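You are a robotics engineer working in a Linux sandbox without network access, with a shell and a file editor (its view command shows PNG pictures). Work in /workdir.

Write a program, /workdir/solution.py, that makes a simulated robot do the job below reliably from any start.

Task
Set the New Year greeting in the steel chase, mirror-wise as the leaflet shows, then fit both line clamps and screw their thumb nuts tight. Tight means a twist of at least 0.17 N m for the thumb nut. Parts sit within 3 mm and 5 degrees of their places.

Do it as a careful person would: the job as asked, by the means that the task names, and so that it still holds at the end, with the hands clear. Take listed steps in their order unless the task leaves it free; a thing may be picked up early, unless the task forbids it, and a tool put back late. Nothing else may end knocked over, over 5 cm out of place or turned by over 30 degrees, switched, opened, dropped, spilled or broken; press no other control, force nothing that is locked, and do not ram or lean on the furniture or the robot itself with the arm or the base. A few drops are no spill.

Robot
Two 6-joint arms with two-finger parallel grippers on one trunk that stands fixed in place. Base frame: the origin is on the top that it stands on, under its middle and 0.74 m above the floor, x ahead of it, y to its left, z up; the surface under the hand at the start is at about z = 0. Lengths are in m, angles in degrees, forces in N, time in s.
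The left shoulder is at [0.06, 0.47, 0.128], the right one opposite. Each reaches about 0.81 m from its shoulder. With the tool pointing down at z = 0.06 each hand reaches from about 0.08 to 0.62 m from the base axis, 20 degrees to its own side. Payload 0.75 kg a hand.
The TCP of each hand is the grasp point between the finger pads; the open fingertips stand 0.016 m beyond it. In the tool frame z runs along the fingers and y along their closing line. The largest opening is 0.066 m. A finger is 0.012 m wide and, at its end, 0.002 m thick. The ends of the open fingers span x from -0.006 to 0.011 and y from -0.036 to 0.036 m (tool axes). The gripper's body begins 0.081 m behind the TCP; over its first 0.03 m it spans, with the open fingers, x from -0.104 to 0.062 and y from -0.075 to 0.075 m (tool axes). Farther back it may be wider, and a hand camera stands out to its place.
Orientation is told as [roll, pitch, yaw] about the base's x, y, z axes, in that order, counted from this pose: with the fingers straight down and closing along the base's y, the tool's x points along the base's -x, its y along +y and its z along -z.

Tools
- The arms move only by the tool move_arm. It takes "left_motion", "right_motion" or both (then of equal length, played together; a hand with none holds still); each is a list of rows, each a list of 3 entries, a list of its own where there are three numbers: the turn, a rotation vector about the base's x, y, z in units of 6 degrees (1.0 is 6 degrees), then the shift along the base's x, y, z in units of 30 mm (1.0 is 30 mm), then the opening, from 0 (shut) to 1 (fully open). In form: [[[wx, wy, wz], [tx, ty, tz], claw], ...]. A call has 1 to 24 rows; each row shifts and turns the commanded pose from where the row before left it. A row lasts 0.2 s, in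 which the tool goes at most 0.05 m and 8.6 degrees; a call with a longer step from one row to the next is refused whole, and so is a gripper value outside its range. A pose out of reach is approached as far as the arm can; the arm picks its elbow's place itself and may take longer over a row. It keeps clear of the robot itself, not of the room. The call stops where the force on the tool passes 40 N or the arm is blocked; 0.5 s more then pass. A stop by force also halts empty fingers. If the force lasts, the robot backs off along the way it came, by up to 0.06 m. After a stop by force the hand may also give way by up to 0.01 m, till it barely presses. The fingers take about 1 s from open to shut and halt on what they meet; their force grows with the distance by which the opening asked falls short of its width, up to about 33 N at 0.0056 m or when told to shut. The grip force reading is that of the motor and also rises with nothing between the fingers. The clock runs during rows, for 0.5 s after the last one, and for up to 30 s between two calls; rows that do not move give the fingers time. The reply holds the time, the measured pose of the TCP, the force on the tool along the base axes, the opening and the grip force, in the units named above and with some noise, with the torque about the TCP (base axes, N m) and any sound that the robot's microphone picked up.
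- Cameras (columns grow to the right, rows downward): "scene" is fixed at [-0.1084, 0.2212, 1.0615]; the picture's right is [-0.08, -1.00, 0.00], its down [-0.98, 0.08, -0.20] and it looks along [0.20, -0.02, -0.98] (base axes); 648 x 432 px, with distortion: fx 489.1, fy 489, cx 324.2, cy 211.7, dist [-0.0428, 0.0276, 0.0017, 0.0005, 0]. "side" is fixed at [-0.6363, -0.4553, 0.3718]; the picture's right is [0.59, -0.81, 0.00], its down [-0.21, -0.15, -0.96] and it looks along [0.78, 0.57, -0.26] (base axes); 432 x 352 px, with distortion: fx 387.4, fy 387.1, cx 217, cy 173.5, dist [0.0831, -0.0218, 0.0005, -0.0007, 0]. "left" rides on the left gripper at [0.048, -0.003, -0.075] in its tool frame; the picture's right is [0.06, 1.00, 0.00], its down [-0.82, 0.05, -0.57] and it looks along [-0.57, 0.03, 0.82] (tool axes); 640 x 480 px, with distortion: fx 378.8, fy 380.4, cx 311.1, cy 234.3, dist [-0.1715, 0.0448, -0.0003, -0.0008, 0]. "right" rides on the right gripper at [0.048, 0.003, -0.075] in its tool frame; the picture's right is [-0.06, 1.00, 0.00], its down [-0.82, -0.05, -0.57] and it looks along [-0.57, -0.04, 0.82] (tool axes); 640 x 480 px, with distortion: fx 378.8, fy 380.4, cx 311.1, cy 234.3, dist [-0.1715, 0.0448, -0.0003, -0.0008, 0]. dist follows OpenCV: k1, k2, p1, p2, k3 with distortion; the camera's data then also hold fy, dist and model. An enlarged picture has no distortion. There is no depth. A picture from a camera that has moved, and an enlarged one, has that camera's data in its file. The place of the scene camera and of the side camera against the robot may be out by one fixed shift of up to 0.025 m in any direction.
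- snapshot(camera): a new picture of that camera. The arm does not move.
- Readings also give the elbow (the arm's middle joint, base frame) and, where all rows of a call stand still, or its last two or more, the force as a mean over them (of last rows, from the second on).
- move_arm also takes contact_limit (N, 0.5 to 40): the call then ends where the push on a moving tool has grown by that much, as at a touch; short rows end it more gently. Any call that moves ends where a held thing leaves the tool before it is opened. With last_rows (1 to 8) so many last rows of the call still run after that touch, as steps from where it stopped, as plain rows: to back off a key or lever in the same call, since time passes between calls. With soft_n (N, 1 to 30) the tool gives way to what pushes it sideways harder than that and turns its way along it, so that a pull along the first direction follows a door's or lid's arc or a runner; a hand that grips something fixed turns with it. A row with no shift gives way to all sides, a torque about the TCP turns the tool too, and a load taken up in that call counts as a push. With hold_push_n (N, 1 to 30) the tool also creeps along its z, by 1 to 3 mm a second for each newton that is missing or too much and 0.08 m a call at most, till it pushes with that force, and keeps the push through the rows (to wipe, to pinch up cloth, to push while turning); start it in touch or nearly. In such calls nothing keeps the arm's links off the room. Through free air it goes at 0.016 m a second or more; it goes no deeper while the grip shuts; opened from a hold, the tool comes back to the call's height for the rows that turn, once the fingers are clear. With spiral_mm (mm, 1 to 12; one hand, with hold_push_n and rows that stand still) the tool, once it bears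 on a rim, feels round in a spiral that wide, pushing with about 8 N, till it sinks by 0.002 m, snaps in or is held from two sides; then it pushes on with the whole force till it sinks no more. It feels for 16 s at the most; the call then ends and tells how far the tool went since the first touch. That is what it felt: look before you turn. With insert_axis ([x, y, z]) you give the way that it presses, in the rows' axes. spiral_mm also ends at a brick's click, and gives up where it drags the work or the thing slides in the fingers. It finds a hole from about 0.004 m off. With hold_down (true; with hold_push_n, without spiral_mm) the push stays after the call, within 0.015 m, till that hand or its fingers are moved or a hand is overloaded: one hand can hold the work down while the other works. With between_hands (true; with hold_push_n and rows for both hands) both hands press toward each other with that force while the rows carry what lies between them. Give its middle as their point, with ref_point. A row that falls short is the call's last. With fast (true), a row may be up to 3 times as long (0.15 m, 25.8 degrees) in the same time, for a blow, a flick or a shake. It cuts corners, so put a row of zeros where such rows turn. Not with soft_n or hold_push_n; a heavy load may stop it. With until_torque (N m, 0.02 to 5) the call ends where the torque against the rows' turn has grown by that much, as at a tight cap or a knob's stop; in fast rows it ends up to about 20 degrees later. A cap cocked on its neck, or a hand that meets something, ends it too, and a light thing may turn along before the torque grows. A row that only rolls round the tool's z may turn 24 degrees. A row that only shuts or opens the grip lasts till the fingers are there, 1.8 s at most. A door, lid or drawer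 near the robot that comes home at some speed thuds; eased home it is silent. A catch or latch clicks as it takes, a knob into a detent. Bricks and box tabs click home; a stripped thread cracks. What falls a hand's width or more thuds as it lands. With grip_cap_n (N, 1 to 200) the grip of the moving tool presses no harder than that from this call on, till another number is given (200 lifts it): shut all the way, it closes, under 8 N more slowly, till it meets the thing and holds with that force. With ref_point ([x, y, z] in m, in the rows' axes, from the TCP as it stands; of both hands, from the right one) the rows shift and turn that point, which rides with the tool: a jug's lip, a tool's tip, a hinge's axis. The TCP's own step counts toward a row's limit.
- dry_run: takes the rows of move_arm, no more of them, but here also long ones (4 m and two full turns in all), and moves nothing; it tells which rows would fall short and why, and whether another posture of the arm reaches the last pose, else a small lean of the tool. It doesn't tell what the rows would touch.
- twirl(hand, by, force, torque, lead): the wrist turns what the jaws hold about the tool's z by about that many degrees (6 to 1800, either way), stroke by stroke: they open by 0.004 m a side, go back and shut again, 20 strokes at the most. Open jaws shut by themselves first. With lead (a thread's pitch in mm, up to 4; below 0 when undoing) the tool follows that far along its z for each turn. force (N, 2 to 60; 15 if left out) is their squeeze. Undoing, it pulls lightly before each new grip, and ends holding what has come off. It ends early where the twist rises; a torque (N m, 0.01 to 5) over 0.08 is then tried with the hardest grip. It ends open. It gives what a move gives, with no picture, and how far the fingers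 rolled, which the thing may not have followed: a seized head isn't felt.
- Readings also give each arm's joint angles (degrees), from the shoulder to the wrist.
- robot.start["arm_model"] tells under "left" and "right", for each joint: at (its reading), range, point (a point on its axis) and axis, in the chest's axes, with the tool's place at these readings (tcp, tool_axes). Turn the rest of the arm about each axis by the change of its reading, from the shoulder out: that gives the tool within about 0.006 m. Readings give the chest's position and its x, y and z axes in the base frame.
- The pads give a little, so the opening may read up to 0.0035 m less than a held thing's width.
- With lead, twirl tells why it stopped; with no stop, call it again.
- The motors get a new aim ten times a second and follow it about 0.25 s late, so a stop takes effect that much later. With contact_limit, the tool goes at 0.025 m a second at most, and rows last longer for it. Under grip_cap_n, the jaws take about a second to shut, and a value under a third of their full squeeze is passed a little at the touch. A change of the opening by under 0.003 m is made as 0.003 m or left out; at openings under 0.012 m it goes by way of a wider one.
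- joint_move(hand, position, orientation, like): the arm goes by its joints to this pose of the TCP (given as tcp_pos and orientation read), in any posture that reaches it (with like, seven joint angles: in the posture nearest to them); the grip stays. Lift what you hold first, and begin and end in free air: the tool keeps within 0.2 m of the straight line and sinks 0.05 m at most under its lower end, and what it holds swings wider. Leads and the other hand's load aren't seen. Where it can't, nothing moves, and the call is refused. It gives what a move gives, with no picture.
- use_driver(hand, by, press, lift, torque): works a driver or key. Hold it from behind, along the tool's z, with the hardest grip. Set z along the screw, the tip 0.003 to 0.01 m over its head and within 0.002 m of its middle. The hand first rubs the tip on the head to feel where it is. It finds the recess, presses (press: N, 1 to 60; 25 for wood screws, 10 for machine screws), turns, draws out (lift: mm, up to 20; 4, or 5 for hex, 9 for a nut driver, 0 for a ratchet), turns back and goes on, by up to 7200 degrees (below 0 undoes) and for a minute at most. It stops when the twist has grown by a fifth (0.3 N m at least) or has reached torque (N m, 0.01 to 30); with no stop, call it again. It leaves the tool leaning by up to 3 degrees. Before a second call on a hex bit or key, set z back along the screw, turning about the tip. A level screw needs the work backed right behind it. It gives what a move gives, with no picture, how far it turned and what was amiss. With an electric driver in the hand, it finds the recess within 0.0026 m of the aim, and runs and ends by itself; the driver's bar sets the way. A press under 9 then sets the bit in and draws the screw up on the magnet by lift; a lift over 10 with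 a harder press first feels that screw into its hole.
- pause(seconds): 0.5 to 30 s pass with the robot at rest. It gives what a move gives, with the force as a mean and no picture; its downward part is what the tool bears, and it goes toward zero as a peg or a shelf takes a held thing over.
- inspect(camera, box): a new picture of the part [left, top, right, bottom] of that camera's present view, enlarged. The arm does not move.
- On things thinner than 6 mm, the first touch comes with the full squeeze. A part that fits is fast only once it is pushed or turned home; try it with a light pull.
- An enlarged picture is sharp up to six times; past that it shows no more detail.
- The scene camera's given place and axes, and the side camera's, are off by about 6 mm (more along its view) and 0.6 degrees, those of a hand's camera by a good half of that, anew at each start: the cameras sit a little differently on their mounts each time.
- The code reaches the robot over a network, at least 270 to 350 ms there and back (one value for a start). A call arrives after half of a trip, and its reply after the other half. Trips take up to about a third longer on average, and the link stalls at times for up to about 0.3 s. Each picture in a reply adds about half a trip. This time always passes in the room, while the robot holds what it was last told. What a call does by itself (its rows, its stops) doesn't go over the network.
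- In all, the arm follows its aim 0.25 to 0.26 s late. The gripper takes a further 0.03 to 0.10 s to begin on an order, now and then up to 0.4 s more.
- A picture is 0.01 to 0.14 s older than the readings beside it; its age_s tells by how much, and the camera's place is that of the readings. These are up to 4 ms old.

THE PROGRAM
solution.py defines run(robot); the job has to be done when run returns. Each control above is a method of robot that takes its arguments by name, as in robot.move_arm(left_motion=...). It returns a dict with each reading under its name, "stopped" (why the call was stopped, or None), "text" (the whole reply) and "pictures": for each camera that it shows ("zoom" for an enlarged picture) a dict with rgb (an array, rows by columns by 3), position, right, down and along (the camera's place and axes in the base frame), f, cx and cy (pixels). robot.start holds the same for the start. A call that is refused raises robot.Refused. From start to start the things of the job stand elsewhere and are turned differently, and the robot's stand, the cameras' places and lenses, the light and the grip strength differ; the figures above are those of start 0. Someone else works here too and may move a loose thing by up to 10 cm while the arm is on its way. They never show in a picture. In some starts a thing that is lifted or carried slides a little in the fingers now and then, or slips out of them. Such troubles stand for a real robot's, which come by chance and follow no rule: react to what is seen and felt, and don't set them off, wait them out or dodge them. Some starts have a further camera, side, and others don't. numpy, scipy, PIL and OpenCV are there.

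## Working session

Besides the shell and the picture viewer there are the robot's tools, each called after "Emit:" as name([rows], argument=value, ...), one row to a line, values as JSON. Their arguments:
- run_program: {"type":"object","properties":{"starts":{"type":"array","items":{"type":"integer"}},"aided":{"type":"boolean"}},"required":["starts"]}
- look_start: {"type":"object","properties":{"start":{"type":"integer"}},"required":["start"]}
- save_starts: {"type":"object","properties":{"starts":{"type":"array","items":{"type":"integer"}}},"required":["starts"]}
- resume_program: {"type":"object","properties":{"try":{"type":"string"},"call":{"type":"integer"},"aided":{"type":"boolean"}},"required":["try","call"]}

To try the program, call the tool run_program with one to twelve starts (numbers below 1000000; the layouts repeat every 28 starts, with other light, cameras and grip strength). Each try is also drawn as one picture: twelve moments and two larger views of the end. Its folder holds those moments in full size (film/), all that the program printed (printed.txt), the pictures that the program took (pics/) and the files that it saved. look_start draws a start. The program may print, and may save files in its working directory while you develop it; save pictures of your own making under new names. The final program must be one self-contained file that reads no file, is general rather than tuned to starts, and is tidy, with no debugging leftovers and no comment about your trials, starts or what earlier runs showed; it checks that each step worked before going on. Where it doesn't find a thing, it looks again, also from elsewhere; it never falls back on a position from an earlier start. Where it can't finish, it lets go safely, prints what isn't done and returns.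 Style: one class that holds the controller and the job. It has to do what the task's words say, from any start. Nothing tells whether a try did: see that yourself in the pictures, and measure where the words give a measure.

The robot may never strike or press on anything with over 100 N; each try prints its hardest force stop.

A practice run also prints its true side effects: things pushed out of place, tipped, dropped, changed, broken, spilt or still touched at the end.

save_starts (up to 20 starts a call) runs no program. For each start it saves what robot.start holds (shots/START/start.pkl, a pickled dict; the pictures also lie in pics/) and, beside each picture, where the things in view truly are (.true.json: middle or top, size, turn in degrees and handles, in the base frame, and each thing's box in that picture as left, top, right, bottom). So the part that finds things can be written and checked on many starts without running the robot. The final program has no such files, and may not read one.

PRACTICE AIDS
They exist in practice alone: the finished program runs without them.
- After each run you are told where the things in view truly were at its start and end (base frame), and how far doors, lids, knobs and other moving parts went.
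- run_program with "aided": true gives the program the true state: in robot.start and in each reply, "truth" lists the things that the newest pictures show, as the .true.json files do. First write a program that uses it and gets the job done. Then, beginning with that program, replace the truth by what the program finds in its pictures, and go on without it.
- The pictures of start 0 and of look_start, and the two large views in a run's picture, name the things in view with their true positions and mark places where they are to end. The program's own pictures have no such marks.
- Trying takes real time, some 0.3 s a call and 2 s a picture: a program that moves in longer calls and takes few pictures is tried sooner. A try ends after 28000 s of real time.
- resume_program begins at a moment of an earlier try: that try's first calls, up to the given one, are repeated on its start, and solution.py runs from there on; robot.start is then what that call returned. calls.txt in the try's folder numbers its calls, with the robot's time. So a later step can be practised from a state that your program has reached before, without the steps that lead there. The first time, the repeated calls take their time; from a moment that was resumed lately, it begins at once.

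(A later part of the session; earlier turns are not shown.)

```bash
cd /workdir; cat src/b_core.py
```

```text
class Typesetter:
    """The controller and the job."""

    class Setback(Exception):
        """A step did not work out; it may be tried again after a new look."""

    def __init__(self, robot):
        self.robot = robot
        self.shapes = {kind: shape_of(kind) for kind in SIZES}
        self.covariance = np.zeros((0, 0))
        self.unknowns = []
        self.things = []
        self.chase = self.new_thing("chase", np.eye(4), spread(1, 1))
        self.steps = job_steps()
        self.done = 0
        self.felt = np.zeros(len(TABLE), bool)
        self.area = np.zeros((0, 2))
        self.vacated, self.last_seen = [], []
        self.arms = [self.new_arm("left", 1), self.new_arm("right", -1)]
        self.take_readings(robot.start)
        for arm in self.arms:
            arm.aim = arm.goal = arm.reading

    # ------------------------------------------------------------------ estimation

    def unknown(self, value, sigma):
        """Add six numbers to the filter: joint offsets, or the error of a pose."""
        count = len(self.covariance)
        self.covariance = block_diag(self.covariance, np.diag(sigma ** 2))
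        self.unknowns.append(Record(value=value, rows=slice(count, count + 6)))
        return self.unknowns[-1]

    def fade(self, unknown, keep, sigma):
        """Keep that share of what is known about an unknown and let the rest lapse to `sigma`."""
        self.covariance[unknown.rows] *= keep
        self.covariance[:, unknown.rows] *= keep
        self.covariance[unknown.rows, unknown.rows] += (1 - keep ** 2) * np.diag(sigma ** 2)

    def loosen(self, thing, sigma):
        """Allow for a thing's having shifted by about `sigma`."""
        self.covariance[thing.pose.rows, thing.pose.rows] += np.diag(sigma ** 2)

    def restart(self, thing, pose, sigma, carrier=None):
        """A thing is now at `pose`: in the base frame, or in that of the arm or the chase that carries it."""
        thing.pose.value, thing.carrier = pose, carrier
        self.fade(thing.pose, 0, sigma)

    def new_thing(self, kind, pose, sigma):
        thing = Record(kind=kind, size=np.array(SIZES[kind]), pose=self.unknown(pose, sigma), carrier=None,
                       misses=0, on_felt=False)
        self.things.append(thing)
        return thing

    def new_arm(self, name, side):
        model = self.robot.start["arm_model"][name]
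        chest = np.array(self.robot.start["chest position"])
        axes = np.array(model["axis"])[JOINTS]
        points = (np.array(model["point"])[JOINTS] + chest) * 1000
        along, right = np.array([-.574, .0345 * side, .818]), np.array([.06 * side, .9982, 0])
        seat = frame([right, np.cross(along, right), along], (48, -2.4 * side, -75))
        return Record(name=name, side=side, shoulder=points[1], points=points,
                      axes=axes / np.linalg.norm(axes, axis=1, keepdims=True),
                      zero=np.radians(model["at"])[JOINTS],
                      home=frame(model["tool_axes"], (np.array(model["tcp"]) + chest) * 1000),
                      offsets=self.unknown(np.zeros(6), np.radians([.9, .5, .5, 2.5, 2.0, 2.5])),
                      seat=self.unknown(seat, spread(4, .25)),
                      play=self.unknown(np.eye(4), spread(.5, .15)),
                      reading=None, lag=np.zeros(6), claw=FULL_OPENING, parked=False, calibrated=False)

    @staticmethod
    def kinematics(arm, joints):
        """The tool's pose, and the twist of each joint in the base frame."""
        pose, twists = np.eye(4), []
        for axis, point, angle in zip(arm.axes, arm.points, joints - arm.zero):
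            direction = pose[:3, :3] @ axis
            twists.append(np.r_[np.cross(apply(pose, point), direction), direction])
            pose = pose @ shift(*point) @ step_pose(np.r_[0, 0, 0, axis * angle]) @ shift(*-point)
        return pose @ arm.home, np.array(twists).T

    def joints_for(self, arm, pose):
        azimuth = bearing(pose[:3, 3] - arm.shoulder)
        roll = wrap(bearing(-pose[:3, 0]) - azimuth)
        joints = np.radians([-arm.side * azimuth, 20, 90, 0, 70, arm.side * roll])
        scale = spread(1, 1 / DEGREE * WRIST)
        for _ in range(12):
            reached, twists = self.kinematics(arm, joints)
            slope = scale[:, None] * (adjoint(shift(*-reached[:3, 3])) @ twists)
            error = scale * difference(pose, reached)
            joints = joints + np.clip(np.linalg.solve(slope.T @ slope + 200 * np.eye(6), slope.T @ error), -.4, .4)
            if np.abs(error).max() < 2:
                break
        return joints

    def misreading(self, arm, joints):
        """What the joint offsets do to the tool's pose at these joint readings."""
        return self.kinematics(arm, joints + arm.offsets.value)[0] @ invert(self.kinematics(arm, joints)[0])

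    def tool(self, arm):
        """Where the tool truly is, as far as is known."""
        return self.misreading(arm, arm.joints) @ arm.reading @ arm.play.value

    def where(self, thing):
        if thing.carrier is None:
            return thing.pose.value
        return (self.where(self.chase) if thing.carrier is self.chase else self.tool(thing.carrier)) @ thing.pose.value

    def held(self, arm):
        return next((thing for thing in self.things if thing.carrier is arm), None)

    def loose(self):
        return [thing for thing in self.things if thing.carrier is None and thing is not self.chase]

    def in_chase(self, thing):
        return invert(self.where(self.chase)) @ self.where(thing)

    def take_readings(self, reply):
        for arm in self.arms:
            reading = shift(*np.array(reply[arm.name + "_tcp_pos"]) * 1000)
            reading[:3, :3] = Rotation.from_euler("xyz", reply[arm.name + "_orientation"], True).as_matrix()
            reading = reading @ DOWN
            if arm.reading is not None:
                moved = np.linalg.norm(difference(reading, arm.reading) * spread(1, 100 / DEGREE))
                keep = np.exp(-moved / 150)
                arm.play.value = step_pose(keep * pose_step(arm.play.value))
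                self.fade(arm.play, keep, spread(.5, .15))
            arm.reading = reading
            arm.joints = np.radians(reply[arm.name + "_joint angles"])[JOINTS]
            arm.opening = reply[arm.name + "_opening"] * 1000

    def expect(self, arm, thing):
        """A thing's pose before the hand's camera, and its slope by the unknowns. None is the tool."""
        slope = np.zeros((6, len(self.covariance)))
        in_tool = np.eye(4)
        if thing:
            slope[:, thing.pose.rows] = np.eye(6)
            in_tool = thing.pose.value
        if thing and thing.carrier is self.chase:
            slope[:, self.chase.pose.rows] = adjoint(invert(thing.pose.value))
        if thing and thing.carrier is not arm:
            in_tool = invert(self.tool(arm)) @ self.where(thing)
            slope[:, arm.play.rows] = -adjoint(invert(in_tool))
            twists = self.kinematics(arm, arm.joints + arm.offsets.value)[1]
            slope[:, arm.offsets.rows] = -adjoint(invert(self.where(thing))) @ twists
        seen = invert(arm.seat.value) @ in_tool
        slope[:, arm.seat.rows] = -adjoint(invert(seen))
        return seen, slope

    def learn(self, slope, prior, fit):
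        """Take in a fit that moved an expected pose, which was uncertain by `prior`."""
        gain = self.covariance @ slope.T @ np.linalg.inv(prior)
        self.covariance -= gain @ (prior - fit.covariance) @ gain.T
        self.covariance = (self.covariance + self.covariance.T) / 2
        change = gain @ fit.step
        for unknown in self.unknowns:
            part = change[unknown.rows]
            unknown.value = unknown.value + part if unknown.value.ndim == 1 else unknown.value @ step_pose(part)

    # ------------------------------------------------------------------ seeing

    @staticmethod
    def as_picture(data, arm=None):
        image = cv2.GaussianBlur(data["rgb"].astype(np.float32), (0, 0), .7)
        return Record(image=image, clear=np.ones(image.shape[:2], np.float32), arm=arm,
                      focal=np.array([data["f"], data.get("fy", data["f"])]),
                      centre=np.array([data["cx"], data["cy"]]), dist=data.get("dist", (0,) * 5),
                      place=frame([data["right"], data["down"], data["along"]], np.array(data["position"]) * 1000))

    def look(self, arm):
        return self.as_picture(self.robot.snapshot(camera=arm.name)["pictures"][arm.name], arm)

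    def camera(self, picture):
        return self.tool(picture.arm) @ picture.arm.seat.value if picture.arm else picture.place

    def unhidden(self, picture, thing=None):
        """The part of a picture that neither the fingers nor things in front of `thing` cover."""
        mask, arm = picture.clear.copy(), picture.arm
        if arm:
            for side in (-1, 1):
                finger = (np.array(FINGER_COVER) + (0, arm.opening / 2, 0)) * (1, side, 1)
                cover(mask, project(picture, apply(invert(arm.seat.value), finger)))
        if thing:
            view, level = invert(self.camera(picture)), self.where(thing)[2, 3] + thing.size[2]
            for other in self.things:
                pose = self.where(other)
                if other is not self.chase and pose[2, 3] + other.size[2] > level + 2.5:
                    corners = apply(pose, box_corners(other.size + (1.5, 1.5, .5)))
                    corners[:, 2] = np.maximum(corners[:, 2], level)
                    corners = apply(view, corners)
                    if corners[:, 2].min() > 20:
                        cover(mask, cv2.convexHull(project(picture, corners).astype(np.float32))[:, 0])
        return cv2.erode(mask, np.ones((3, 3)))

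    @staticmethod
    def overhead(picture, mask, plane, half, cell):
        """A plane (given before the camera) as seen from straight above, and where it is seen."""
        steps = np.arange(-half, half + 1) * cell
        points = apply(plane, np.dstack([*np.meshgrid(steps, steps), np.zeros((len(steps),) * 2)]))
        pixels = project(picture, points)
        blur = .4 * cell * picture.focal[0] / np.linalg.norm(plane[:3, 3])
        image = cv2.GaussianBlur(picture.image, (0, 0), max(blur, .3))
        return sample(image, pixels), sample(mask, pixels, 0) * (points[..., 2] > 20)

    def search(self, picture, mask, seen, kind, reach, angles, cell):
        """Score a kind of thing at all shifts up to `reach` from `seen`; gives best scores and angles."""
        shape = self.shapes[kind]
        core = int(np.hypot(*shape.size[:2]) / 2 / cell) + 2
        image, clear = self.overhead(picture, mask, seen @ shift(z=shape.size[2]), int(reach / cell) + core, cell)
        image = cv2.GaussianBlur(image, (0, 0), .7)
        slopes = (np.gradient(image, axis=1) + 1j * np.gradient(image, axis=0)) * clear[..., None]
        floor = 1.5 + .03 * image.mean(2)
        fields = []
        for colour in np.unique(shape.colours, axis=0):
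            if colour.any():
                field = slopes @ colour / np.hypot(np.abs(slopes @ colour), floor)
            else:
                field = (slopes ** 2).sum(2) / ((np.abs(slopes) ** 2).sum(2) + floor ** 2)
            fields.append((np.dstack([field.real, field.imag]).astype(np.float32),
                           (shape.colours == colour).all(1), 1 if colour.any() else 2))
        scores = []
        for angle in angles:
            twist = np.exp(1j * angle * DEGREE)
            spots = (shape.points @ (1, 1j, 0)) * twist / cell + core * (1 + 1j)
            normals = (shape.tangents @ (1, 1j, 0)) * twist * 1j
            score = 0
            for field, chosen, power in fields:
                kernel = np.zeros((2 * core + 1,) * 2, complex)
                cells = np.round(spots.imag[chosen]).astype(int), np.round(spots.real[chosen]).astype(int)
                np.add.at(kernel, cells, normals[chosen] ** power * shape.weights[chosen])
                score = score + cv2.matchTemplate(field, np.dstack([kernel.real, kernel.imag]).astype(np.float32),
                                                  cv2.TM_CCORR)
            scores.append(score / shape.weights.sum())
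        return np.max(scores, 0), np.asarray(angles)[np.argmax(scores, 0)]

    @staticmethod
    def peaks(scores, angles, cell, count, apart=8.0):
        """The best places of a search, each as its score and its pose from where the search began."""
        scores, found = scores.copy(), []
        for _ in range(count):
            row, column = np.unravel_index(scores.argmax(), scores.shape)
            x, y = (np.array([column, row]) - len(scores) // 2) * cell
            found.append((scores[row, column], shift(x, y) @ turn("z", angles[row, column])))
            cv2.circle(scores, (int(column), int(row)), int(apart / cell), -1, -1)
        return found

    @staticmethod
    def edges(picture, mask, shape, seen, span):
        """For each sample of an outline, the nearest edge in the picture that has the right colours."""
        points = apply(seen, shape.points)
        pixels = project(picture, points)
        tangents = project(picture, apply(seen, shape.points + .1 * shape.tangents)) - pixels
        tangents /= np.linalg.norm(tangents, axis=1, keepdims=True) + 1e-12
        normals = tangents[:, ::-1] * (1, -1)
        across, along = np.arange(-span - 1.5, span + 1.6, .5), np.linspace(-2.4, 2.4, 5)
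        profiles = sample(picture.image, pixels[:, None, None] + across[:, None, None] * normals[:, None, None]
                          + along[:, None] * tangents[:, None, None]).mean(2)
        steps, across = profiles[:, 4:] - profiles[:, :-4], across[3:-3]
        rises = np.where(shape.colours.any(1)[:, None], np.einsum("nsc,nc->ns", steps, shape.colours),
                         np.linalg.norm(steps, axis=2))
        before, rise, after = rises[:, :-2], rises[:, 1:-1], rises[:, 2:]
        merit = np.where((rise >= before) & (rise >= after), rise * np.exp(-.5 * (across / span) ** 2), 0)
        best = np.arange(len(points)), merit.argmax(1)
        offsets = across[best[1]] + .25 * (before - after)[best] / np.minimum((before - 2 * rise + after)[best], -1e-6)
        eye = invert(seen)[:3, 3] - shape.points
        facing = np.cross(shape.tangents, eye)[:, 2] / np.linalg.norm(eye, axis=1)
        shown = (sample(mask, pixels[None], 0)[0] > .99) & (points[:, 2] > 20)
        return Record(normals=normals, pixels=pixels + offsets[:, None] * normals, shown=shown,
                      weights=np.where(facing < -.08, shape.near, shape.weights) * shown,
                      found=np.clip(merit[best] / 8 - .4, 0, 1), contrast=np.tanh(steps[:, 1:-1][best].mean(1) / 40))

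    def fit(self, picture, mask, shape, seen, expected, covariance, spans):
        """Draw an outline onto the picture's edges, starting at `seen` and held by what is expected.

        Glare makes bright things look larger, by `bloom` pixels all round; that is fitted too.
        """
        stiffness, bloom = block_diag(np.linalg.inv(covariance), 1 / .3 ** 2), 0.0
        for span in spans:
            edges = self.edges(picture, mask, shape, seen, span)
            for _ in range(3):
                errors, *nudged = [((project(picture, apply(seen, shape.points + nudge)) - edges.pixels)
                                    * edges.normals).sum(1) for nudge in np.r_[np.zeros((1, 3)), .01 * np.eye(3)]]
                slope = (np.array(nudged) - errors).T / .01
                slope = np.c_[slope, np.cross(shape.points, slope), -edges.contrast]
                errors -= bloom * edges.contrast
                trust = edges.weights * edges.found / (1 + (errors / max(.25 * span, .5)) ** 2) ** 1.5 / .7 ** 2
                curvature = slope.T @ (slope * trust[:, None]) + stiffness
                pull = slope.T @ (trust * errors) + stiffness @ np.r_[pose_step(invert(expected) @ seen), bloom]
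                change = -np.linalg.solve(curvature, pull)
                seen, bloom = seen @ step_pose(change[:6]), bloom + change[6]
        step = pose_step(invert(expected) @ seen)
        return Record(seen=seen, step=step, covariance=np.linalg.inv(curvature)[:6, :6], bloom=bloom,
                      surprise=np.sqrt(step @ stiffness[:6, :6] @ step),
                      share=edges.weights @ (edges.found * (np.abs(errors) < 1.2)) / max(edges.weights.sum(), 1e-6),
                      shown=np.average(edges.shown, weights=shape.weights))

    def likeness(self, picture, mask, kind, seen):
        """How much the top inside a fitted outline looks like that kind of piece, up to 1."""
        width, depth, top = SIZES[kind]
        image, clear = self.overhead(picture, mask, seen @ shift(z=top), 24, .5)
        grid = np.dstack(np.meshgrid(*[np.arange(-24, 25) * .5] * 2))
        if kind in GLYPHS:
            # The face is bright and the shoulder below it dark; the walls between them are left out.
            eye = invert(seen)[:3, 3] - (0, 0, top - RELIEF)
            drop = RELIEF * eye[:2] / eye[2]
            face, *walls = [glyph_picture(kind, part * drop, 24, .5) for part in (0, .5, 1)]
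            shoulder = (np.abs(grid - drop) < (width / 2 - .9, depth / 2 - .9)).all(2)
            inside = (face > .7) | shoulder & (np.max(walls, 0) < face + .2)
        elif kind == "nut":
            inside = np.abs(np.linalg.norm(grid, axis=2) - 7.5) < 3
        else:
            inside = (np.abs(grid) < (width / 2 - 1, depth / 2 - 1)).all(2)
        inside &= clear > .99
        if inside.sum() < 80:
            return 0.0
        colours = image[inside] + 12
        if kind in GLYPHS:
            return np.nan_to_num(np.corrcoef(np.log(colours[:, :2].sum(1)), face[inside])[0, 1])
        red, green, blue = colours.T
        if kind == "clamp":
            return np.mean((blue > 1.12 * red) & (blue > .98 * green))
        return np.mean(~is_felt(colours) & (colours.min(1) > .75 * colours.max(1)))

    def track(self, picture, thing, reach=0.0, angles=(0,), least=.6):
        """Measure a thing, if need be after a search round where it is expected; tells if it is there."""
        expected, slope = self.expect(picture.arm, thing)
        mask, seen, spans = self.unhidden(picture, thing), expected, (5, 3, 2, 2)
        if reach:
            cell = 2.0 if thing is self.chase else .7
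            seen = expected @ self.peaks(*self.search(picture, mask, expected, thing.kind, reach, angles, cell),
                                         cell, 1)[0][1]
            spans = (12, 8) + spans if thing is self.chase else spans
        # An outline that is a little too large or small passes for a nearer or farther thing.
        ray = np.r_[invert(expected)[:3, 3] - (0, 0, thing.size[2]), 0, 0, 0] * .3 / thing.size[:2].min()
        prior = slope @ self.covariance @ slope.T + np.outer(ray, ray) + np.diag(spread(.1, .05) ** 2)
        fit = self.fit(picture, mask, self.shapes[thing.kind], seen, expected, prior, spans)
        good = fit.share >= least and fit.shown > .15 and fit.surprise < 8
        if good and thing is not self.chase:
            good = self.likeness(picture, mask, thing.kind, fit.seen) > .6
        if good:
            self.learn(slope, prior, fit)
        return good

    def track_fingers(self, picture):
        """Measure how the camera sits on its hand by the fingertips in its picture."""
        expected, slope = self.expect(picture.arm, None)
        prior, shape = slope @ self.covariance @ slope.T, finger_shape(picture.arm.opening)
        fits = [self.fit(picture, picture.clear, shape, shift(x, y) @ expected, expected, prior,
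                         (18, 12, 8, 5, 3, 2)) for x in (-2, 2) for y in (-4, 0, 4)]
        fit = max(fits, key=lambda fit: fit.share)
        if fit.share > .8:
            self.learn(slope, prior, fit)
        return fit.share > .8

    def standing(self, picture, mask, kind, seen):
        """The upright pose of a fitted piece, on the felt, on the table or on the chase."""
        camera, top = self.camera(picture), SIZES[kind][2]
        pose, body = camera @ seen, np.ones(mask.shape, np.float32)
        cover(body, cv2.convexHull(project(picture, apply(seen, box_corners(SIZES[kind]))).astype(np.float32))[:, 0])
        ring = (cv2.erode(body, np.ones((5, 5))) > cv2.erode(body, np.ones((21, 21)))) & (mask > 0)
        levels = [0.0]
        if is_felt(picture.image[ring]).sum() > .3 * ring.sum():
            levels = [FELT]
        elif (np.abs((invert(self.where(self.chase)) @ pose)[:2, 3]) < self.chase.size[:2] / 2).all():
            levels = [SLOT_FLOOR, CHASE_TOP]
        level = min(levels, key=lambda level: abs(level - pose[2, 3]))
        ray = apply(pose, (0, 0, top)) - camera[:3, 3]
        foot = camera[:3, 3] + ray * (level + top - camera[2, 3]) / ray[2] - (0, 0, top)
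        return shift(*foot) @ turn("z", bearing(pose[:3, 0]))

    def spot(self, picture, centre, reach):
        """The pieces that a picture shows within reach of a point of the table."""
        mask, origin = self.unhidden(picture), invert(self.camera(picture)) @ shift(*centre[:2], FELT)
        prior, finds = np.diag(spread((2, 2, 3), (1, 1, 6)) ** 2), []
        for kind in PIECES:
            scores = self.search(picture, mask, origin, kind, reach, range(0, REPEATS.get(kind, 360), 10), 1.0)
            for score, place in self.peaks(*scores, 1.0, 8):
                if score < .5:
                    break
                fit = self.fit(picture, mask, self.shapes[kind], origin @ place, origin @ place, prior, (4, 3, 2, 2))
                likeness = self.likeness(picture, mask, kind, fit.seen)
                if fit.shown > .85 and fit.share > (.85 if kind == "space" else .7) and likeness > .75:
                    pose = self.standing(picture, mask, kind, fit.seen)
                    finds.append(Record(kind=kind, merit=score * likeness ** 2 - .3 * (kind == "space"),
                                        pose=pose, on_felt=np.isclose(pose[2, 3], FELT)))
        kept = []
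        for find in sorted(finds, key=lambda find: -find.merit):
            if distances(find.pose[:3, 3], [other.pose[:2, 3] for other in kept]) > 10:
                kept.append(find)
        return kept

    # ------------------------------------------------------------------ moving

    def command_for(self, arm, goal):
        """What has to be commanded for the tool to come to `goal`."""
        joints = self.joints_for(arm, goal) - arm.offsets.value
        return displaced(invert(self.misreading(arm, joints)) @ goal @ invert(arm.play.value), arm.lag)

    @staticmethod
    def path(arm, start, end, pace):
        """Poses on the straight way from `start` to `end`, clear of the shoulder and within the wrist's range."""
        ends = np.array([start[:3, 3], end[:3, 3]]) - arm.shoulder
        azimuths, headings = bearing(ends.T), [bearing(-pose[:3, 0]) for pose in (start, end)]
        swing = np.diff(azimuths + wrap(headings - azimuths))[0]
        first, last = turn("z", -headings[0]) @ start, turn("z", -headings[1]) @ end
        lean, least = difference(last, first)[3:], np.hypot(*ends.T[:2]).min()
        count = max(np.linalg.norm(ends[1] - ends[0]) / pace, (abs(swing) + np.linalg.norm(lean) / DEGREE) / 8.3)
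        poses = []
        for part in np.linspace(0, 1, int(count) + 2):
            out = ends[0] + part * (ends[1] - ends[0])
            out[:2] *= max(least / np.hypot(*out[:2]), 1)
            poses.append(turn("z", headings[0] + part * swing) @ step_pose(np.r_[0, 0, 0, part * lean]) @ first)
            poses[-1][:3, 3] = arm.shoulder + out
        return poses

    @staticmethod
    def row(arm, step):
        return [(step[3:] / DEGREE / 6).tolist(), (step[:3] / 30).tolist(), arm.claw / FULL_OPENING]

    def play(self, arm, poses, **options):
        """Command poses, one a row; tells by the reply whether the stop that `options` ask for came."""
        rows = [self.row(arm, difference(after, before)) for before, after in zip([arm.aim] + poses, poses)]
        arm.aim, arm.parked = poses[-1], False
        for first in range(0, len(rows), 24):
            reply = self.robot.move_arm(**{arm.name + "_motion": rows[first:first + 24]}, **options)
            self.take_readings(reply)
            if reply["stopped"]:
                arm.aim, arm.goal = arm.reading, self.tool(arm)
                break
        if self.held(arm) and arm.opening < 6:
            raise self.Setback(f"the {self.held(arm).kind} slipped out")
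        if reply["stopped"] and not (options and "torque" in reply["stopped"]):
            raise self.Setback(reply["stopped"])
        return reply

    def move(self, arm, *goals, pace=15.0, rest=0):
        """Go through true tool poses, `pace` millimetres a row, and stand still for `rest` rows."""
        poses = [arm.aim]
        for goal in goals:
            poses += self.path(arm, poses[-1], self.command_for(arm, goal), pace)[1:]
        arm.goal = goals[-1]
        return self.play(arm, poses[1:] + poses[-1:] * rest)

    def descend(self, arm, goal, heights):
        """Come down to `goal` through free air in stages, making up for the arm's lag at each."""
        for height in heights:
            self.move(arm, shift(z=height) @ goal, pace=10)
            error = difference(arm.goal, self.tool(arm))
            if np.linalg.norm(error[:3]) > 20:
                self.rise(arm)
                self.jump(arm, arm.goal)
                raise self.Setback(f"the {arm.name} arm fell short")
            arm.lag = np.clip(arm.lag + .8 * error, -spread(15, 4), spread(15, 4))

    def jump(self, arm, goal):
        """Go by the joints, which also tells for certain what the arm's command is."""
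        aim = self.command_for(arm, goal)
        angles = Rotation.from_matrix((aim @ DOWN)[:3, :3]).as_euler("xyz", True)
        like = np.insert(np.degrees(self.joints_for(arm, aim)), 2, 0)
        self.take_readings(self.robot.joint_move(hand=arm.name, position=(aim[:3, 3] / 1000).tolist(),
                                                 orientation=angles.tolist(), like=like.tolist()))
        arm.aim, arm.goal = aim, goal

    def grip(self, arm, opening):
        arm.claw = opening
        self.play(arm, [arm.aim])

    def rise(self, arm, height=CARRY):
        if arm.goal[2, 3] < height - 1:
            self.move(arm, shift(z=height - arm.goal[2, 3]) @ arm.goal)

    def park(self, arm):
        if not arm.parked:
            self.rise(arm, 130)
            self.move(arm, shift(270, 440 * arm.side, 200) @ DOWN, pace=36)
            self.jump(arm, arm.goal)
            arm.parked = True

    def make_room(self, arm):
        self.park(self.arms[arm is self.arms[0]])

    def travel(self, arm, goal):
        """Go to `goal`, or above it, at a height that clears everything on the table."""
        self.make_room(arm)
        self.rise(arm)
        self.move(arm, shift(z=max(CARRY - goal[2, 3], 0)) @ goal, pace=28 if self.held(arm) else 36)

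    def strain(self, arm, goal):
        """How awkward it is for an arm to come down to a pose; infinite beyond the joints' ranges."""
        wrist = apply(goal, (0, 0, -WRIST)) + (0, 0, max(CARRY - goal[2, 3], 0)) - arm.shoulder
        roll = abs(wrap(bearing(-goal[:3, 0]) - bearing(goal[:3, 3] - arm.shoulder)))
        if np.linalg.norm(wrist) > 592 or roll > 166:
            return np.inf
        return (max(np.linalg.norm(wrist) - 530, 0) / 20 + max(210 - np.hypot(*wrist[:2]), 0) / 40
                + max(roll - 90, 0) / 60)

    def reaches(self, arm, *goals):
        """Ask the robot whether the arm gets down to these poses without meeting itself."""
        if max(self.strain(arm, goal) for goal in goals) == np.inf:
            return False
        self.make_room(arm)
        rows, start = [], arm.aim
        for goal in goals:
            for end in (self.command_for(arm, shift(z=height) @ goal) for height in (30, -4)):
                poses = self.path(arm, start, end, 1000)
                rows.append(self.row(arm, sum(map(difference, poses[1:], poses))))
                start = end
        short = re.search(r"short: row ([\d, ]+)", self.robot.dry_run(**{arm.name + "_motion": rows})["text"])
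        return not short or all(int(row) % 2 for row in re.findall(r"\d+", short[1]))
```

```bash
cd /workdir; cat src/c_job.py; cat src/d_run.py
```

```text
    # ------------------------------------------------------------------ finding the things

    def outside(self, point):
        """How far a point lies outside the area of the trays and the chase, beyond which tall things may stand."""
        if len(self.area) < 3:
            return np.inf
        return max(-cv2.pointPolygonTest(cv2.convexHull(np.float32(self.area)), tuple(point[:2]), True), 0)

    def view(self, arm, point, height=105.0, twist=0.0):
        """Take a picture with a point of the table well before the hand's camera."""
        heading = bearing(point[:2] - arm.shoulder[:2]) + twist
        goals = [shift(*point[:2], height) @ turn("z", heading + swing) @ shift(-back) @ DOWN
                 for swing in (0, 60, -60, 120, -120) for back in (45, 10, 110)]
        for goal in goals:
            if self.outside(goal[:3, 3]) < 25 and self.reaches(arm, goal):
                arm.claw = arm.claw if self.held(arm) else FULL_OPENING
                self.travel(arm, goal)
                self.move(arm, goal, rest=1)
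                return self.look(arm)
        raise self.Setback("a part of the table is out of sight")

    def nearest_arm(self, point):
        return min(self.arms, key=lambda arm: distances(point, arm.shoulder[:2]))

    def note_felt(self, picture):
        """Mark the points of the table where a picture shows the felt of a tray."""
        points = apply(invert(self.camera(picture)), np.c_[TABLE, np.full(len(TABLE), FELT)])
        pixels = project(picture, points)[None]
        shown = (sample(self.unhidden(picture), pixels, 0)[0] > .99) & (points[:, 2] > 20)
        felt = np.float32(shown & is_felt(sample(cv2.blur(picture.image, (5, 5)), pixels)[0]))
        self.felt |= cv2.blur(felt.reshape(GRID.shape[1:]), (3, 3)).ravel() > .5
        self.area = np.unique(np.r_[self.area, TABLE[self.felt]], axis=0)

    def overviews(self):
        """Wide pictures of the table: the fixed camera's first, then the hands' from the side and from above."""
        for arm in self.arms:
            self.park(arm)
        yield self.as_picture(self.robot.snapshot(camera="scene")["pictures"]["scene"])
        for arm in self.arms:
            self.move(arm, shift(250, 400 * arm.side, 220) @ turn("z", -90 * arm.side) @ DOWN, rest=1)
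            yield self.look(arm)
            self.park(arm)
        for arm in self.arms if len(self.area) else ():
            yield self.view(arm, self.area.mean(0), 180)

    def find_chase(self, arm=None):
        """Look for the chase all over the table, and make sure of it from close by."""
        for picture in self.overviews():
            self.note_felt(picture)
            origin = shift(250)
            scores = self.search(picture, self.unhidden(picture), invert(self.camera(picture)) @ origin, "chase",
                                 300, range(0, 360, 5), 2.5)
            for score, place in self.peaks(*scores, 2.5, 3, 60):
                middle = (origin @ place)[:3, 3]
                if score - self.outside(middle) / 300 > .33:
                    self.restart(self.chase, origin @ place, spread((25, 25, .2), (.05, .05, 6)))
                    if self.close_in(arm or self.nearest_arm(middle)):
                        return
        raise self.Setback("the chase is not to be found")

    def close_in(self, arm):
        """Measure the chase from three sides, and with it the errors of an arm and its camera."""
        seen = 0
        for height, twist, reach in ((130, 0, 60), (80, 35, 8), (70, -30, 8)):
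            try:
                picture = self.view(arm, self.where(self.chase)[:3, 3], height, twist)
            except self.Setback:
                return False
            if not seen and not self.held(arm):
                self.track_fingers(picture)
            if not self.track(picture, self.chase, reach, range(-15, 16, 3) if reach > 10 else (-2, 0, 2)):
                break
            self.note_felt(picture)
            self.area = np.r_[self.area, apply(self.where(self.chase), box_corners(self.chase.size))[:4, :2]]
            seen += 1
        arm.calibrated = seen > 1
        return arm.calibrated

    def sight_chase(self, picture):
        """Measure the chase, which a touch or another hand may have shifted."""
        before = self.where(self.chase)
        self.loosen(self.chase, spread((.7, .7, .02), (.005, .005, .3)))
        if not self.track(picture, self.chase, 8, (-3, 0, 3)):
            self.loosen(self.chase, spread((30, 30, .02), (.005, .005, 10)))
            if not self.track(picture, self.chase, 130, range(-45, 46, 3), .7):
                self.rise(picture.arm)
                if not self.close_in(picture.arm):
                    self.find_chase(picture.arm)
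                raise self.Setback("the chase was lost from sight")
        if np.linalg.norm(difference(self.where(self.chase), before) / spread(8, 4)) > 1:
            raise self.Setback("the chase has moved")

    def adopt(self, find, thing=None):
        """Take a find for the present pose of a thing, or for a new thing."""
        sigma = spread((4, 4, .3 if find.on_felt else 2), (.2, .2, 4))
        if thing is None:
            thing = self.new_thing(find.kind, find.pose, sigma)
        else:
            repeat = REPEATS.get(find.kind, 360)
            turned = wrap(bearing(self.where(thing)[:3, 0]) - bearing(find.pose[:3, 0]))
            self.restart(thing, find.pose @ turn("z", repeat * round(turned / repeat)), sigma)
        thing.merit, thing.on_felt = find.merit, find.on_felt
        return thing

    def take_stock(self, picture, centre, reach, anywhere=True):
        """Note the pieces that a picture shows round a point: in the trays, or a missing one anywhere."""
        for find in self.spot(picture, centre, reach):
            there = [thing for thing in self.things if thing is not self.chase
                     and distances(self.where(thing)[:3, 3], find.pose[:2, 3]) < 11]
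            if not there:
                if find.on_felt or anywhere and find.kind in self.missing():
                    self.adopt(find)
            elif there[0].carrier is None and there[0].merit < find.merit:
                if there[0].kind != find.kind:
                    self.forget(there.pop(0))
                self.adopt(find, *there[:1])

    def forget(self, thing):
        self.things = [other for other in self.things if other is not thing]
        for step in self.steps:
            step.thing = None if step.thing is thing else step.thing

    def lose(self, thing):
        self.last_seen = [self.where(thing)[:2, 3]]
        self.forget(thing)

    def missing(self):
        """The kinds of piece of which fewer are known than the job needs."""
        needed, known = [step.kind for step in self.steps], [thing.kind for thing in self.things]
        return sorted({kind for kind in needed if known.count(kind) < needed.count(kind)})

    def survey(self):
        """Look over the table until no piece is missing: where one was lost, the trays, then round them."""
        unseen = np.ones(len(TABLE), bool)
        centre = (self.last_seen + [self.tool(max(self.arms, key=lambda arm: not arm.parked))[:2, 3]])[0]
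        while self.missing():
            gaps = distances(TABLE, TABLE[self.felt])
            if self.last_seen:
                gaps = np.minimum(gaps + 30, distances(TABLE, self.last_seen) - 110)
            gaps = np.minimum(gaps, distances(TABLE, self.where(self.chase)[:2, 3]) / 2 + 30)
            rings = np.where(unseen, np.ceil(np.maximum(gaps - 10, 0) / 50), np.inf)
            if rings.min() > 2:
                raise self.Setback("not to be found: " + ", ".join(self.missing()))
            first = np.argmin(rings * 2000 + distances(TABLE, centre))
            centre = TABLE[(rings == rings[first]) & (distances(TABLE, TABLE[first]) < 85)].mean(0)
            try:
                picture = self.view(self.nearest_arm(centre), centre)
            except self.Setback:
                unseen &= distances(TABLE, [centre, TABLE[first]]) > 40
                continue
            self.take_stock(picture, centre, 90, bool(self.last_seen) or rings.min() > 0)
            self.note_felt(picture)
            points = apply(invert(self.camera(picture)), np.c_[TABLE, np.full(len(TABLE), 25)])
            clear = sample(cv2.erode(self.unhidden(picture), np.ones((61, 61)), borderValue=0),
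                           project(picture, points)[None], 0)[0]
            unseen &= (clear < .99) | (distances(TABLE, centre) > 80)
            unseen[first] = False
        self.last_seen = []

    def orient_symmetric(self):
        """Take pieces that look the same both ways to stand the way round that their neighbours do."""
        others = [thing for thing in self.loose() if thing.kind in GLYPHS and thing.kind not in REPEATS]
        for thing in self.loose():
            if thing.on_felt and REPEATS.get(thing.kind) == 180:
                nearest = min(others + [self.chase],
                              key=lambda other: distances(self.where(other)[:3, 3], self.where(thing)[:2, 3]))
                if self.where(thing)[:3, 0] @ self.where(nearest)[:3, 0] < 0:
                    thing.pose.value = thing.pose.value @ turn("z", 180)

    # ------------------------------------------------------------------ picking up

    @staticmethod
    def grasp(step, heading, tilt, room):
        """The tool's pose in the frame of a piece, with the fingertips `room` away from its neighbour in the line."""
        width, _, top = SIZES[step.kind]
        along = 6.0 if step.kind == "clamp" else -step.line.way * max(6 + room - width / 2, 0)
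        tip = (0, 0, TIP[2]) if step.kind == "nut" else TIP
        return (shift(along, 0, top - GRIP_DEPTHS[step.kind]) @ turn("z", heading) @ turn("y", -tilt)
                @ DOWN @ shift(*np.negative(tip)))

    def crowding(self, thing, goal):
        """How far the open fingers would reach into other things when the tool is at `goal`."""
        half = thing.size[1] / 2 + 5
        fingers = apply(goal, [(x, side * (half + y), TIP[2]) for x in (-3, 4, 11) for y in (0, 4) for side in (-1, 1)])
        worst = 0.0
        for other in self.things:
            if other is not thing and self.where(other)[2, 3] + other.size[2] > fingers[:, 2].min() - 1:
                inside = other.size[:2] / 2 + 2 - np.abs(apply(invert(self.where(other)), fingers)[:, :2])
                worst = max(worst, inside.min(1).max())
        return worst

    def destination(self, arm, step, grasp):
        """A step's place in the chase; a nut goes there turned so that the arm's wrist is straight."""
        if step.kind != "nut":
            return step.place
        pose = self.where(self.chase) @ step.place
        return step.place @ turn("z", bearing(pose[:3, 3] - arm.shoulder) - bearing(-(pose @ grasp)[:3, 0]))

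    def grips(self, step, things, headings):
        """All ways to take one of these things, each with what it costs."""
        tilts = [0] if step.kind == "nut" else [0, 8, -8, 16, -16, 24, -24, 32, -32]
        for thing in things:
            for heading in range(0, 360, 30) if step.kind == "nut" else headings:
                for tilt in tilts:
                    grasp = self.grasp(step, heading, tilt, 2 if thing.on_felt else 5)
                    goal = self.where(thing) @ grasp
                    cost = abs(tilt) / 8 + (tilt < 0) * .3 + self.crowding(thing, goal) + thing.misses
                    for arm in self.arms:
                        yield Record(arm=arm, thing=thing, grasp=grasp, goal=goal,
                                     cost=cost + self.strain(arm, goal) + .2 * arm.parked)

    def best(self, options):
        """The cheapest way to take a thing that the arm can also carry out at its target."""
        for option in options:
            option.cost += self.strain(option.arm, option.target @ option.grasp)
        for option in sorted(options, key=lambda option: option.cost)[:16]:
            if option.cost < 12 and self.reaches(option.arm, option.goal, option.target @ option.grasp):
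                return option
        return None

    def fetch(self, step):
        """Pick up a piece for a step; one that no grip takes to its place is first stood elsewhere."""
        self.survey()
        self.orient_symmetric()
        things = [step.thing] if step.thing else [thing for thing in self.loose() if thing.kind == step.kind]
        options = list(self.grips(step, things, (0, 180)))
        for option in options:
            option.target = self.where(self.chase) @ self.destination(option.arm, step, option.grasp)
        option = self.best(options)
        if option:
            self.pick(option.arm, option.thing, option.grasp)
            step.thing = option.thing
            return option.arm
        heading, taken = bearing(self.where(self.chase)[:3, 0]), [self.where(thing)[:2, 3] for thing in self.loose()]
        free = [place for place in self.vacated if distances(place, taken) > 35]
        free.sort(key=lambda place: distances(place, (self.where(self.chase) @ step.place)[:2, 3]))
        option = self.best([Record(**vars(option), target=shift(*place) @ turn("z", heading))
                            for option in self.grips(step, things, (0, 90, 180, 270)) for place in free[:2]])
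        if option:
            self.pick(option.arm, option.thing, option.grasp)
            self.set_down(option.arm, option.target)
        raise self.Setback(f"no grip takes the {step.kind} straight to its place")

    def confirm(self, arm, thing):
        """Make sure from close by that a thing is what and where it is thought to be."""
        picture, before = self.look(arm), self.where(thing)
        finds = [find for find in self.spot(picture, before[:3, 3], 16) if find.kind == thing.kind]
        if finds:
            self.adopt(min(finds, key=lambda find: distances(find.pose[:3, 3], before[:2, 3])), thing)
        if not finds or not self.track(picture, thing):
            self.lose(thing)
            self.take_stock(picture, before[:3, 3], 110)
            raise self.Setback(f"the {thing.kind} is not where it was")
        if np.linalg.norm(difference(self.where(thing), before) / spread(15, 15)) > 1:
            raise self.Setback(f"the {thing.kind} has been moved")

    def arrive(self, arm, goal, slack, retreat):
        """Bring the open hand down to `goal`, going up again by `retreat` while it is off by over `slack`."""
        for _ in range(3):
            self.descend(arm, goal, [0])
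            if (np.abs((invert(goal) @ self.tool(arm))[:3, 3]) < slack).all():
                return
            self.move(arm, shift(z=retreat + 12) @ goal, shift(z=retreat) @ goal)
        raise self.Setback("the fingers do not get into place")

    def pick(self, arm, thing, grasp):
        width = np.abs(grasp[:2, 1]) @ thing.size[:2] if thing.kind != "nut" else thing.size[0]
        clear = GRIP_DEPTHS[thing.kind] + 5
        arm.claw = width + 11
        self.travel(arm, self.where(thing) @ grasp)
        self.descend(arm, self.where(thing) @ grasp, [30])
        self.confirm(arm, thing)
        self.descend(arm, self.where(thing) @ grasp, [clear])
        if not self.track(self.look(arm), thing):
            raise self.Setback(f"the {thing.kind} has been moved")
        thing.misses += 1
        self.arrive(arm, self.where(thing) @ grasp, (2.5, 3, 2.5), clear)
        self.track(self.look(arm), thing)
        self.grip(arm, 0)
        if abs(arm.opening - width) > 3:
            raise self.Setback(f"the fingers did not take the {thing.kind} squarely")
        thing.misses, thing.origin = 0, self.where(thing)
        if thing.on_felt:
            self.vacated.append(thing.origin[:3, 3])
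        # The pads centre the piece between them and square it up.
        pose = invert(grasp)
        pose[:3, 3] = (invert(self.tool(arm)) @ thing.origin)[:3, 3] * (1, 0, 1) + pose[:3, 3] * (0, 1, 0)
        self.restart(thing, pose, spread((1, .3, .8), (.6, 1.5, .5)), arm)

    def release(self, arm, pose, carrier=None):
        """Let go of what the hand holds, which then rests at `pose`."""
        thing = self.held(arm)
        thing.on_felt = abs(pose[2, 3] - FELT) < 1 and not carrier
        self.restart(thing, pose, spread((1.5, .7, .4), (.5, .5, 1)), carrier)
        self.grip(arm, arm.opening + 12)

    def set_down(self, arm, pose):
        goal = pose @ invert(self.held(arm).pose.value)
        self.travel(arm, goal)
        self.descend(arm, goal, [25, 8])
        self.move(arm, shift(z=-1) @ goal, pace=3)
        self.release(arm, pose)
        self.rise(arm)

    # ------------------------------------------------------------------ putting in place

    def holding(self, arm, place):
        """The tool's pose that brings what it holds to a place in the chase."""
        return self.where(self.chase) @ place @ invert(self.held(arm).pose.value)

    def sight_held(self, arm):
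        """Measure the chase and the piece in the fingers, which may have slid."""
        picture, thing = self.look(arm), self.held(arm)
        self.loosen(thing, spread((.2, .05, .2), (.1, .4, .1)))
        expected = self.expect(arm, thing)[0]
        scores = self.search(picture, self.unhidden(picture, thing), expected, thing.kind, 10, (-4, 0, 4), .7)
        (score, place), middle = self.peaks(*scores, .7, 1)[0], len(scores[0]) // 2
        if score < scores[0][middle - 1:middle + 2, middle - 1:middle + 2].max() + .08:
            seen = self.track(picture, thing)
        else:
            self.loosen(thing, spread((3, .2, 3), (.5, 6, .5)))
            seen = self.track(picture, thing, 10, (-4, 0, 4))
        self.sight_chase(picture)
        return seen

    def sink(self, arm, place, limit, tries):
        """Lower the held piece to `place`, feeling about until its foot is below `limit`."""
        thing = self.held(arm)
        self.move(arm, self.holding(arm, place), pace=3)
        side = np.sign(place[1, 3] - self.in_chase(thing)[1, 3]) or 1
        for x, y, twist in tries:
            if self.in_chase(thing)[2, 3] < limit:
                break
            self.move(arm, self.holding(arm, shift(x, side * y) @ place @ turn("z", twist)), pace=1.2)
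        if self.in_chase(thing)[2, 3] >= limit:
            raise self.Setback(f"the {thing.kind} does not go in")

    def approach(self, arm, place, clear):
        """Carry the held piece to `clear` millimetres above a place in the chase."""
        self.travel(arm, self.holding(arm, place))
        for height in (clear + 18, clear + 6):
            self.descend(arm, self.holding(arm, place), [height])
            self.sight_held(arm)
        self.descend(arm, self.holding(arm, place), [clear])

    def line_end(self, step):
        """How far the part of a line that is set before a step reaches, counted toward its closed end."""
        if not step.before:
            return SLOT_END
        return step.line.way * self.in_chase(step.before.thing)[0, 3] - step.before.thing.size[0] / 2

    def set_type(self, arm, step):
        """Lower a type into the slot behind its neighbour and slide it up to its place."""
        thing, way = step.thing, step.line.way
        short = max(way * step.place[0, 3] + thing.size[0] / 2 - self.line_end(step), 0) + 5
        entry = shift(-way * short) @ step.place
        self.approach(arm, entry, CHASE_TOP - SLOT_FLOOR + 4)
        self.sink(arm, shift(z=-1) @ entry, SLOT_FLOOR + 3.5, ACROSS)
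        push = 0.0
        for _ in range(5):
            self.move(arm, self.holding(arm, shift(way * push, 0, -.5) @ step.place), pace=2.5)
            short = way * (step.place - self.in_chase(thing))[0, 3]
            if short < .5 or push >= 7:
                break
            push = min(push + short, 7)
        self.release(arm, shift(self.in_chase(thing)[0, 3], step.line.y, SLOT_FLOOR), self.chase)

    def fit_clamp(self, arm, step):
        """Thread a clamp over its stud and lower it into the slot behind the line."""
        over = STUD_TOP - SLOT_FLOOR
        self.approach(arm, step.place, over + 4)
        self.sink(arm, shift(z=over - 8) @ step.place, STUD_TOP - 3.5, AROUND)
        self.sight_held(arm)
        self.sink(arm, step.place, SLOT_FLOOR + 4, ACROSS)
        self.release(arm, step.place, self.chase)

    def start_nut(self, arm, step):
        """Put a nut on its stud and give it its first turn."""
        place = self.destination(arm, step, invert(step.thing.pose.value))
        self.approach(arm, place, STUD_TOP - NUT_START + 4)
        self.sink(arm, shift(z=-2.5) @ place, NUT_START + 1.2, AROUND)
        self.sight_held(arm)
        if np.linalg.norm((self.in_chase(step.thing) - place)[:3, 3]) > 2:
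            raise self.Setback("the nut does not sit on its stud")
        self.restart(step.thing, shift(z=-.4) @ place, spread((.3, .3, 1), (1, 1, .1)), self.chase)
        self.roll(arm, STROKE / 2)
        self.grip(arm, arm.opening + 12)

    def check(self, arm, step):
        """See that a piece that has just been let go sits in its place; the next type will close a small gap."""
        thing = step.thing
        self.move(arm, shift(z=32) @ arm.goal)
        picture = self.look(arm)
        self.sight_chase(picture)
        if not self.track(picture, thing, 4, (-3, 0, 3)):
            self.move(arm, shift(z=20) @ arm.goal)
            if not self.track(self.look(arm), thing, 4, (-3, 0, 3)):
                self.confirm(arm, thing)
                self.restart(thing, self.in_chase(thing), spread(.5, .5), self.chase)
        follower = next((other.kind for other in self.steps if other.before is step), None)
        along = {"clamp": 1.5, None: 2.5}.get(follower, 8)
        if (np.abs(pose_step(invert(step.place) @ self.in_chase(thing))) > spread((along, 1.5, 2), 4)).any():
            raise self.Setback(f"the {step.kind} does not sit in its place")

    # ------------------------------------------------------------------ screwing

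    def roll(self, arm, degrees):
        """Turn a gripped nut down along its thread; tells whether it met resistance."""
        poses = [arm.aim @ turn("z", degrees * part) @ shift(z=PITCH * degrees * part / 360)
                 for part in np.linspace(0, 1, int(degrees / 14) + 2)[1:]]
        stopped = self.play(arm, poses, until_torque=.13)["stopped"]
        arm.goal = self.tool(arm)
        return bool(stopped)

    def take_nut(self, arm, step, heading, inset):
        """Grip a nut on its stud, `inset` farther onto the pads than the tool's axis, clear of the clamp."""
        nut = step.thing

        def goal():
            foot = self.where(nut)[:3, 3]
            tips = max(foot[2] + 2, NUT_SEAT + 3)
            return (shift(*foot[:2], tips + TIP[2]) @ turn("z", bearing(foot - arm.shoulder) + heading)
                    @ DOWN @ shift(-inset))

        arm.claw = nut.size[0] + 11
        if np.linalg.norm((self.tool(arm) - goal())[:2, 3]) > 10:
            self.travel(arm, goal())
        self.move(arm, shift(z=goal()[2, 3] + 24 - arm.goal[2, 3]) @ arm.goal)
        self.jump(arm, shift(z=24) @ goal())
        self.descend(arm, goal(), [10])
        picture = self.look(arm)
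        self.sight_chase(picture)
        self.loosen(nut, spread((.05, .05, .7), .05))
        if not self.track(picture, nut, 4):
            self.confirm(arm, nut)
            raise self.Setback("the nut is not on its stud")
        self.arrive(arm, goal(), (1.5, 2.5, 1.6), 10)
        self.grip(arm, 0)
        if abs(arm.opening - nut.size[0]) > 3:
            raise self.Setback("the fingers did not take the nut squarely")

    def wring(self, arm, inset):
        """Turn on in small steps till the nut is well over tight or the pads slip; gives the greatest twist."""
        twists = []
        for _ in range(24):
            aim = arm.aim @ shift(inset) @ turn("z", 4) @ shift(-inset)
            reply = self.play(arm, [aim] * 4)
            twists.append(-np.dot(reply[arm.name + "_ft_torque"], arm.reading[:3, 2]))
            if twists[-1] > NUT_TORQUE + .15 or max(twists[:-10], default=0) > NUT_TORQUE:
                break
        arm.goal = self.tool(arm)
        return max(twists)

    def screw_nut(self, step):
        """Run a nut down stroke by stroke, then tighten it; the last twist is always a forward one."""
        nut, seated = step.thing, False
        arm = min(self.arms, key=lambda arm: self.strain(arm, self.where(nut) @ turn(
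            "z", bearing(self.where(nut)[:3, 3] - arm.shoulder) - bearing(self.where(nut)[:3, 0])) @ DOWN) + arm.parked)
        for _ in range(16):
            self.take_nut(arm, step, 50 if seated else STROKE / 2, 3.0 if seated else .5)
            low = self.in_chase(nut)[2, 3] < NUT_SEAT + 1.5
            if seated:
                tight, seated = low and self.wring(arm, 3.0) > NUT_TORQUE + .07, False
            else:
                tight, seated = False, self.roll(arm, STROKE) and low
                nut.pose.value = shift(z=0 if seated else -PITCH * STROKE / 360) @ nut.pose.value
            self.grip(arm, nut.size[0] + 11)
            if tight:
                return
        raise self.Setback("the nut does not come tight")

    # ------------------------------------------------------------------ the job

    def carry_out(self, step):
        if not (step.kind == "nut" and step.thing and step.thing.carrier is self.chase):
            arm = next((arm for arm in self.arms if self.held(arm)), None) or self.fetch(step)
            step.thing.misses += 1
            if step.thing.misses > 3:
                self.set_down(arm, step.thing.origin)
                raise self.Setback(f"the {step.kind} needs a new grip")
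            {"clamp": self.fit_clamp, "nut": self.start_nut}.get(step.kind, self.set_type)(arm, step)
        if step.kind == "nut":
            self.screw_nut(step)
        else:
            self.check(arm, step)

    def recover(self):
        """Get both hands into free air, with nothing in them but a piece that is being carried."""
        for arm in self.arms:
            thing = self.held(arm)
            if thing and arm.opening < 6:
                self.lose(thing)
            elif not thing and not arm.claw:
                self.grip(arm, arm.opening + 11)
            self.rise(arm)

    def persist(self, action, *arguments):
        """Do something, starting it anew after each setback, up to a limit."""
        setback = None
        for _ in range(10):
            try:
                if setback:
                    self.recover()
                return action(*arguments)
            except (self.Setback, self.robot.Refused) as reason:
                if setback and str(reason) == str(setback) and "to be found" in str(reason):
                    break
                setback = reason
        raise self.Setback(str(setback))

    def prepare(self):
        self.find_chase()
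        for arm in self.arms:
            if not arm.calibrated and not self.close_in(arm):
                raise self.Setback(f"the {arm.name} hand's camera does not see the chase")
        self.survey()

    def withdraw(self):
        """Put down whatever is still held and take both hands away."""
        for arm in self.arms:
            if self.held(arm):
                self.set_down(arm, self.held(arm).origin)
        for arm in sorted(self.arms, key=lambda arm: arm.parked):
            self.park(arm)

    def run(self):
        try:
            self.persist(self.prepare)
            for step in self.steps[self.done:]:
                self.persist(self.carry_out, step)
                self.done += 1
            print("The greeting is set, both clamps are fitted and both nuts are tight.")
        except self.Setback as reason:
            print(f"Stopped, because {reason}. Not done:",
                  ", ".join(f"{step.kind} of line {step.number}" for step in self.steps[self.done:]))
            self.persist(self.recover)
        self.persist(self.withdraw)


def run(robot):
    Typesetter(robot).run()
```

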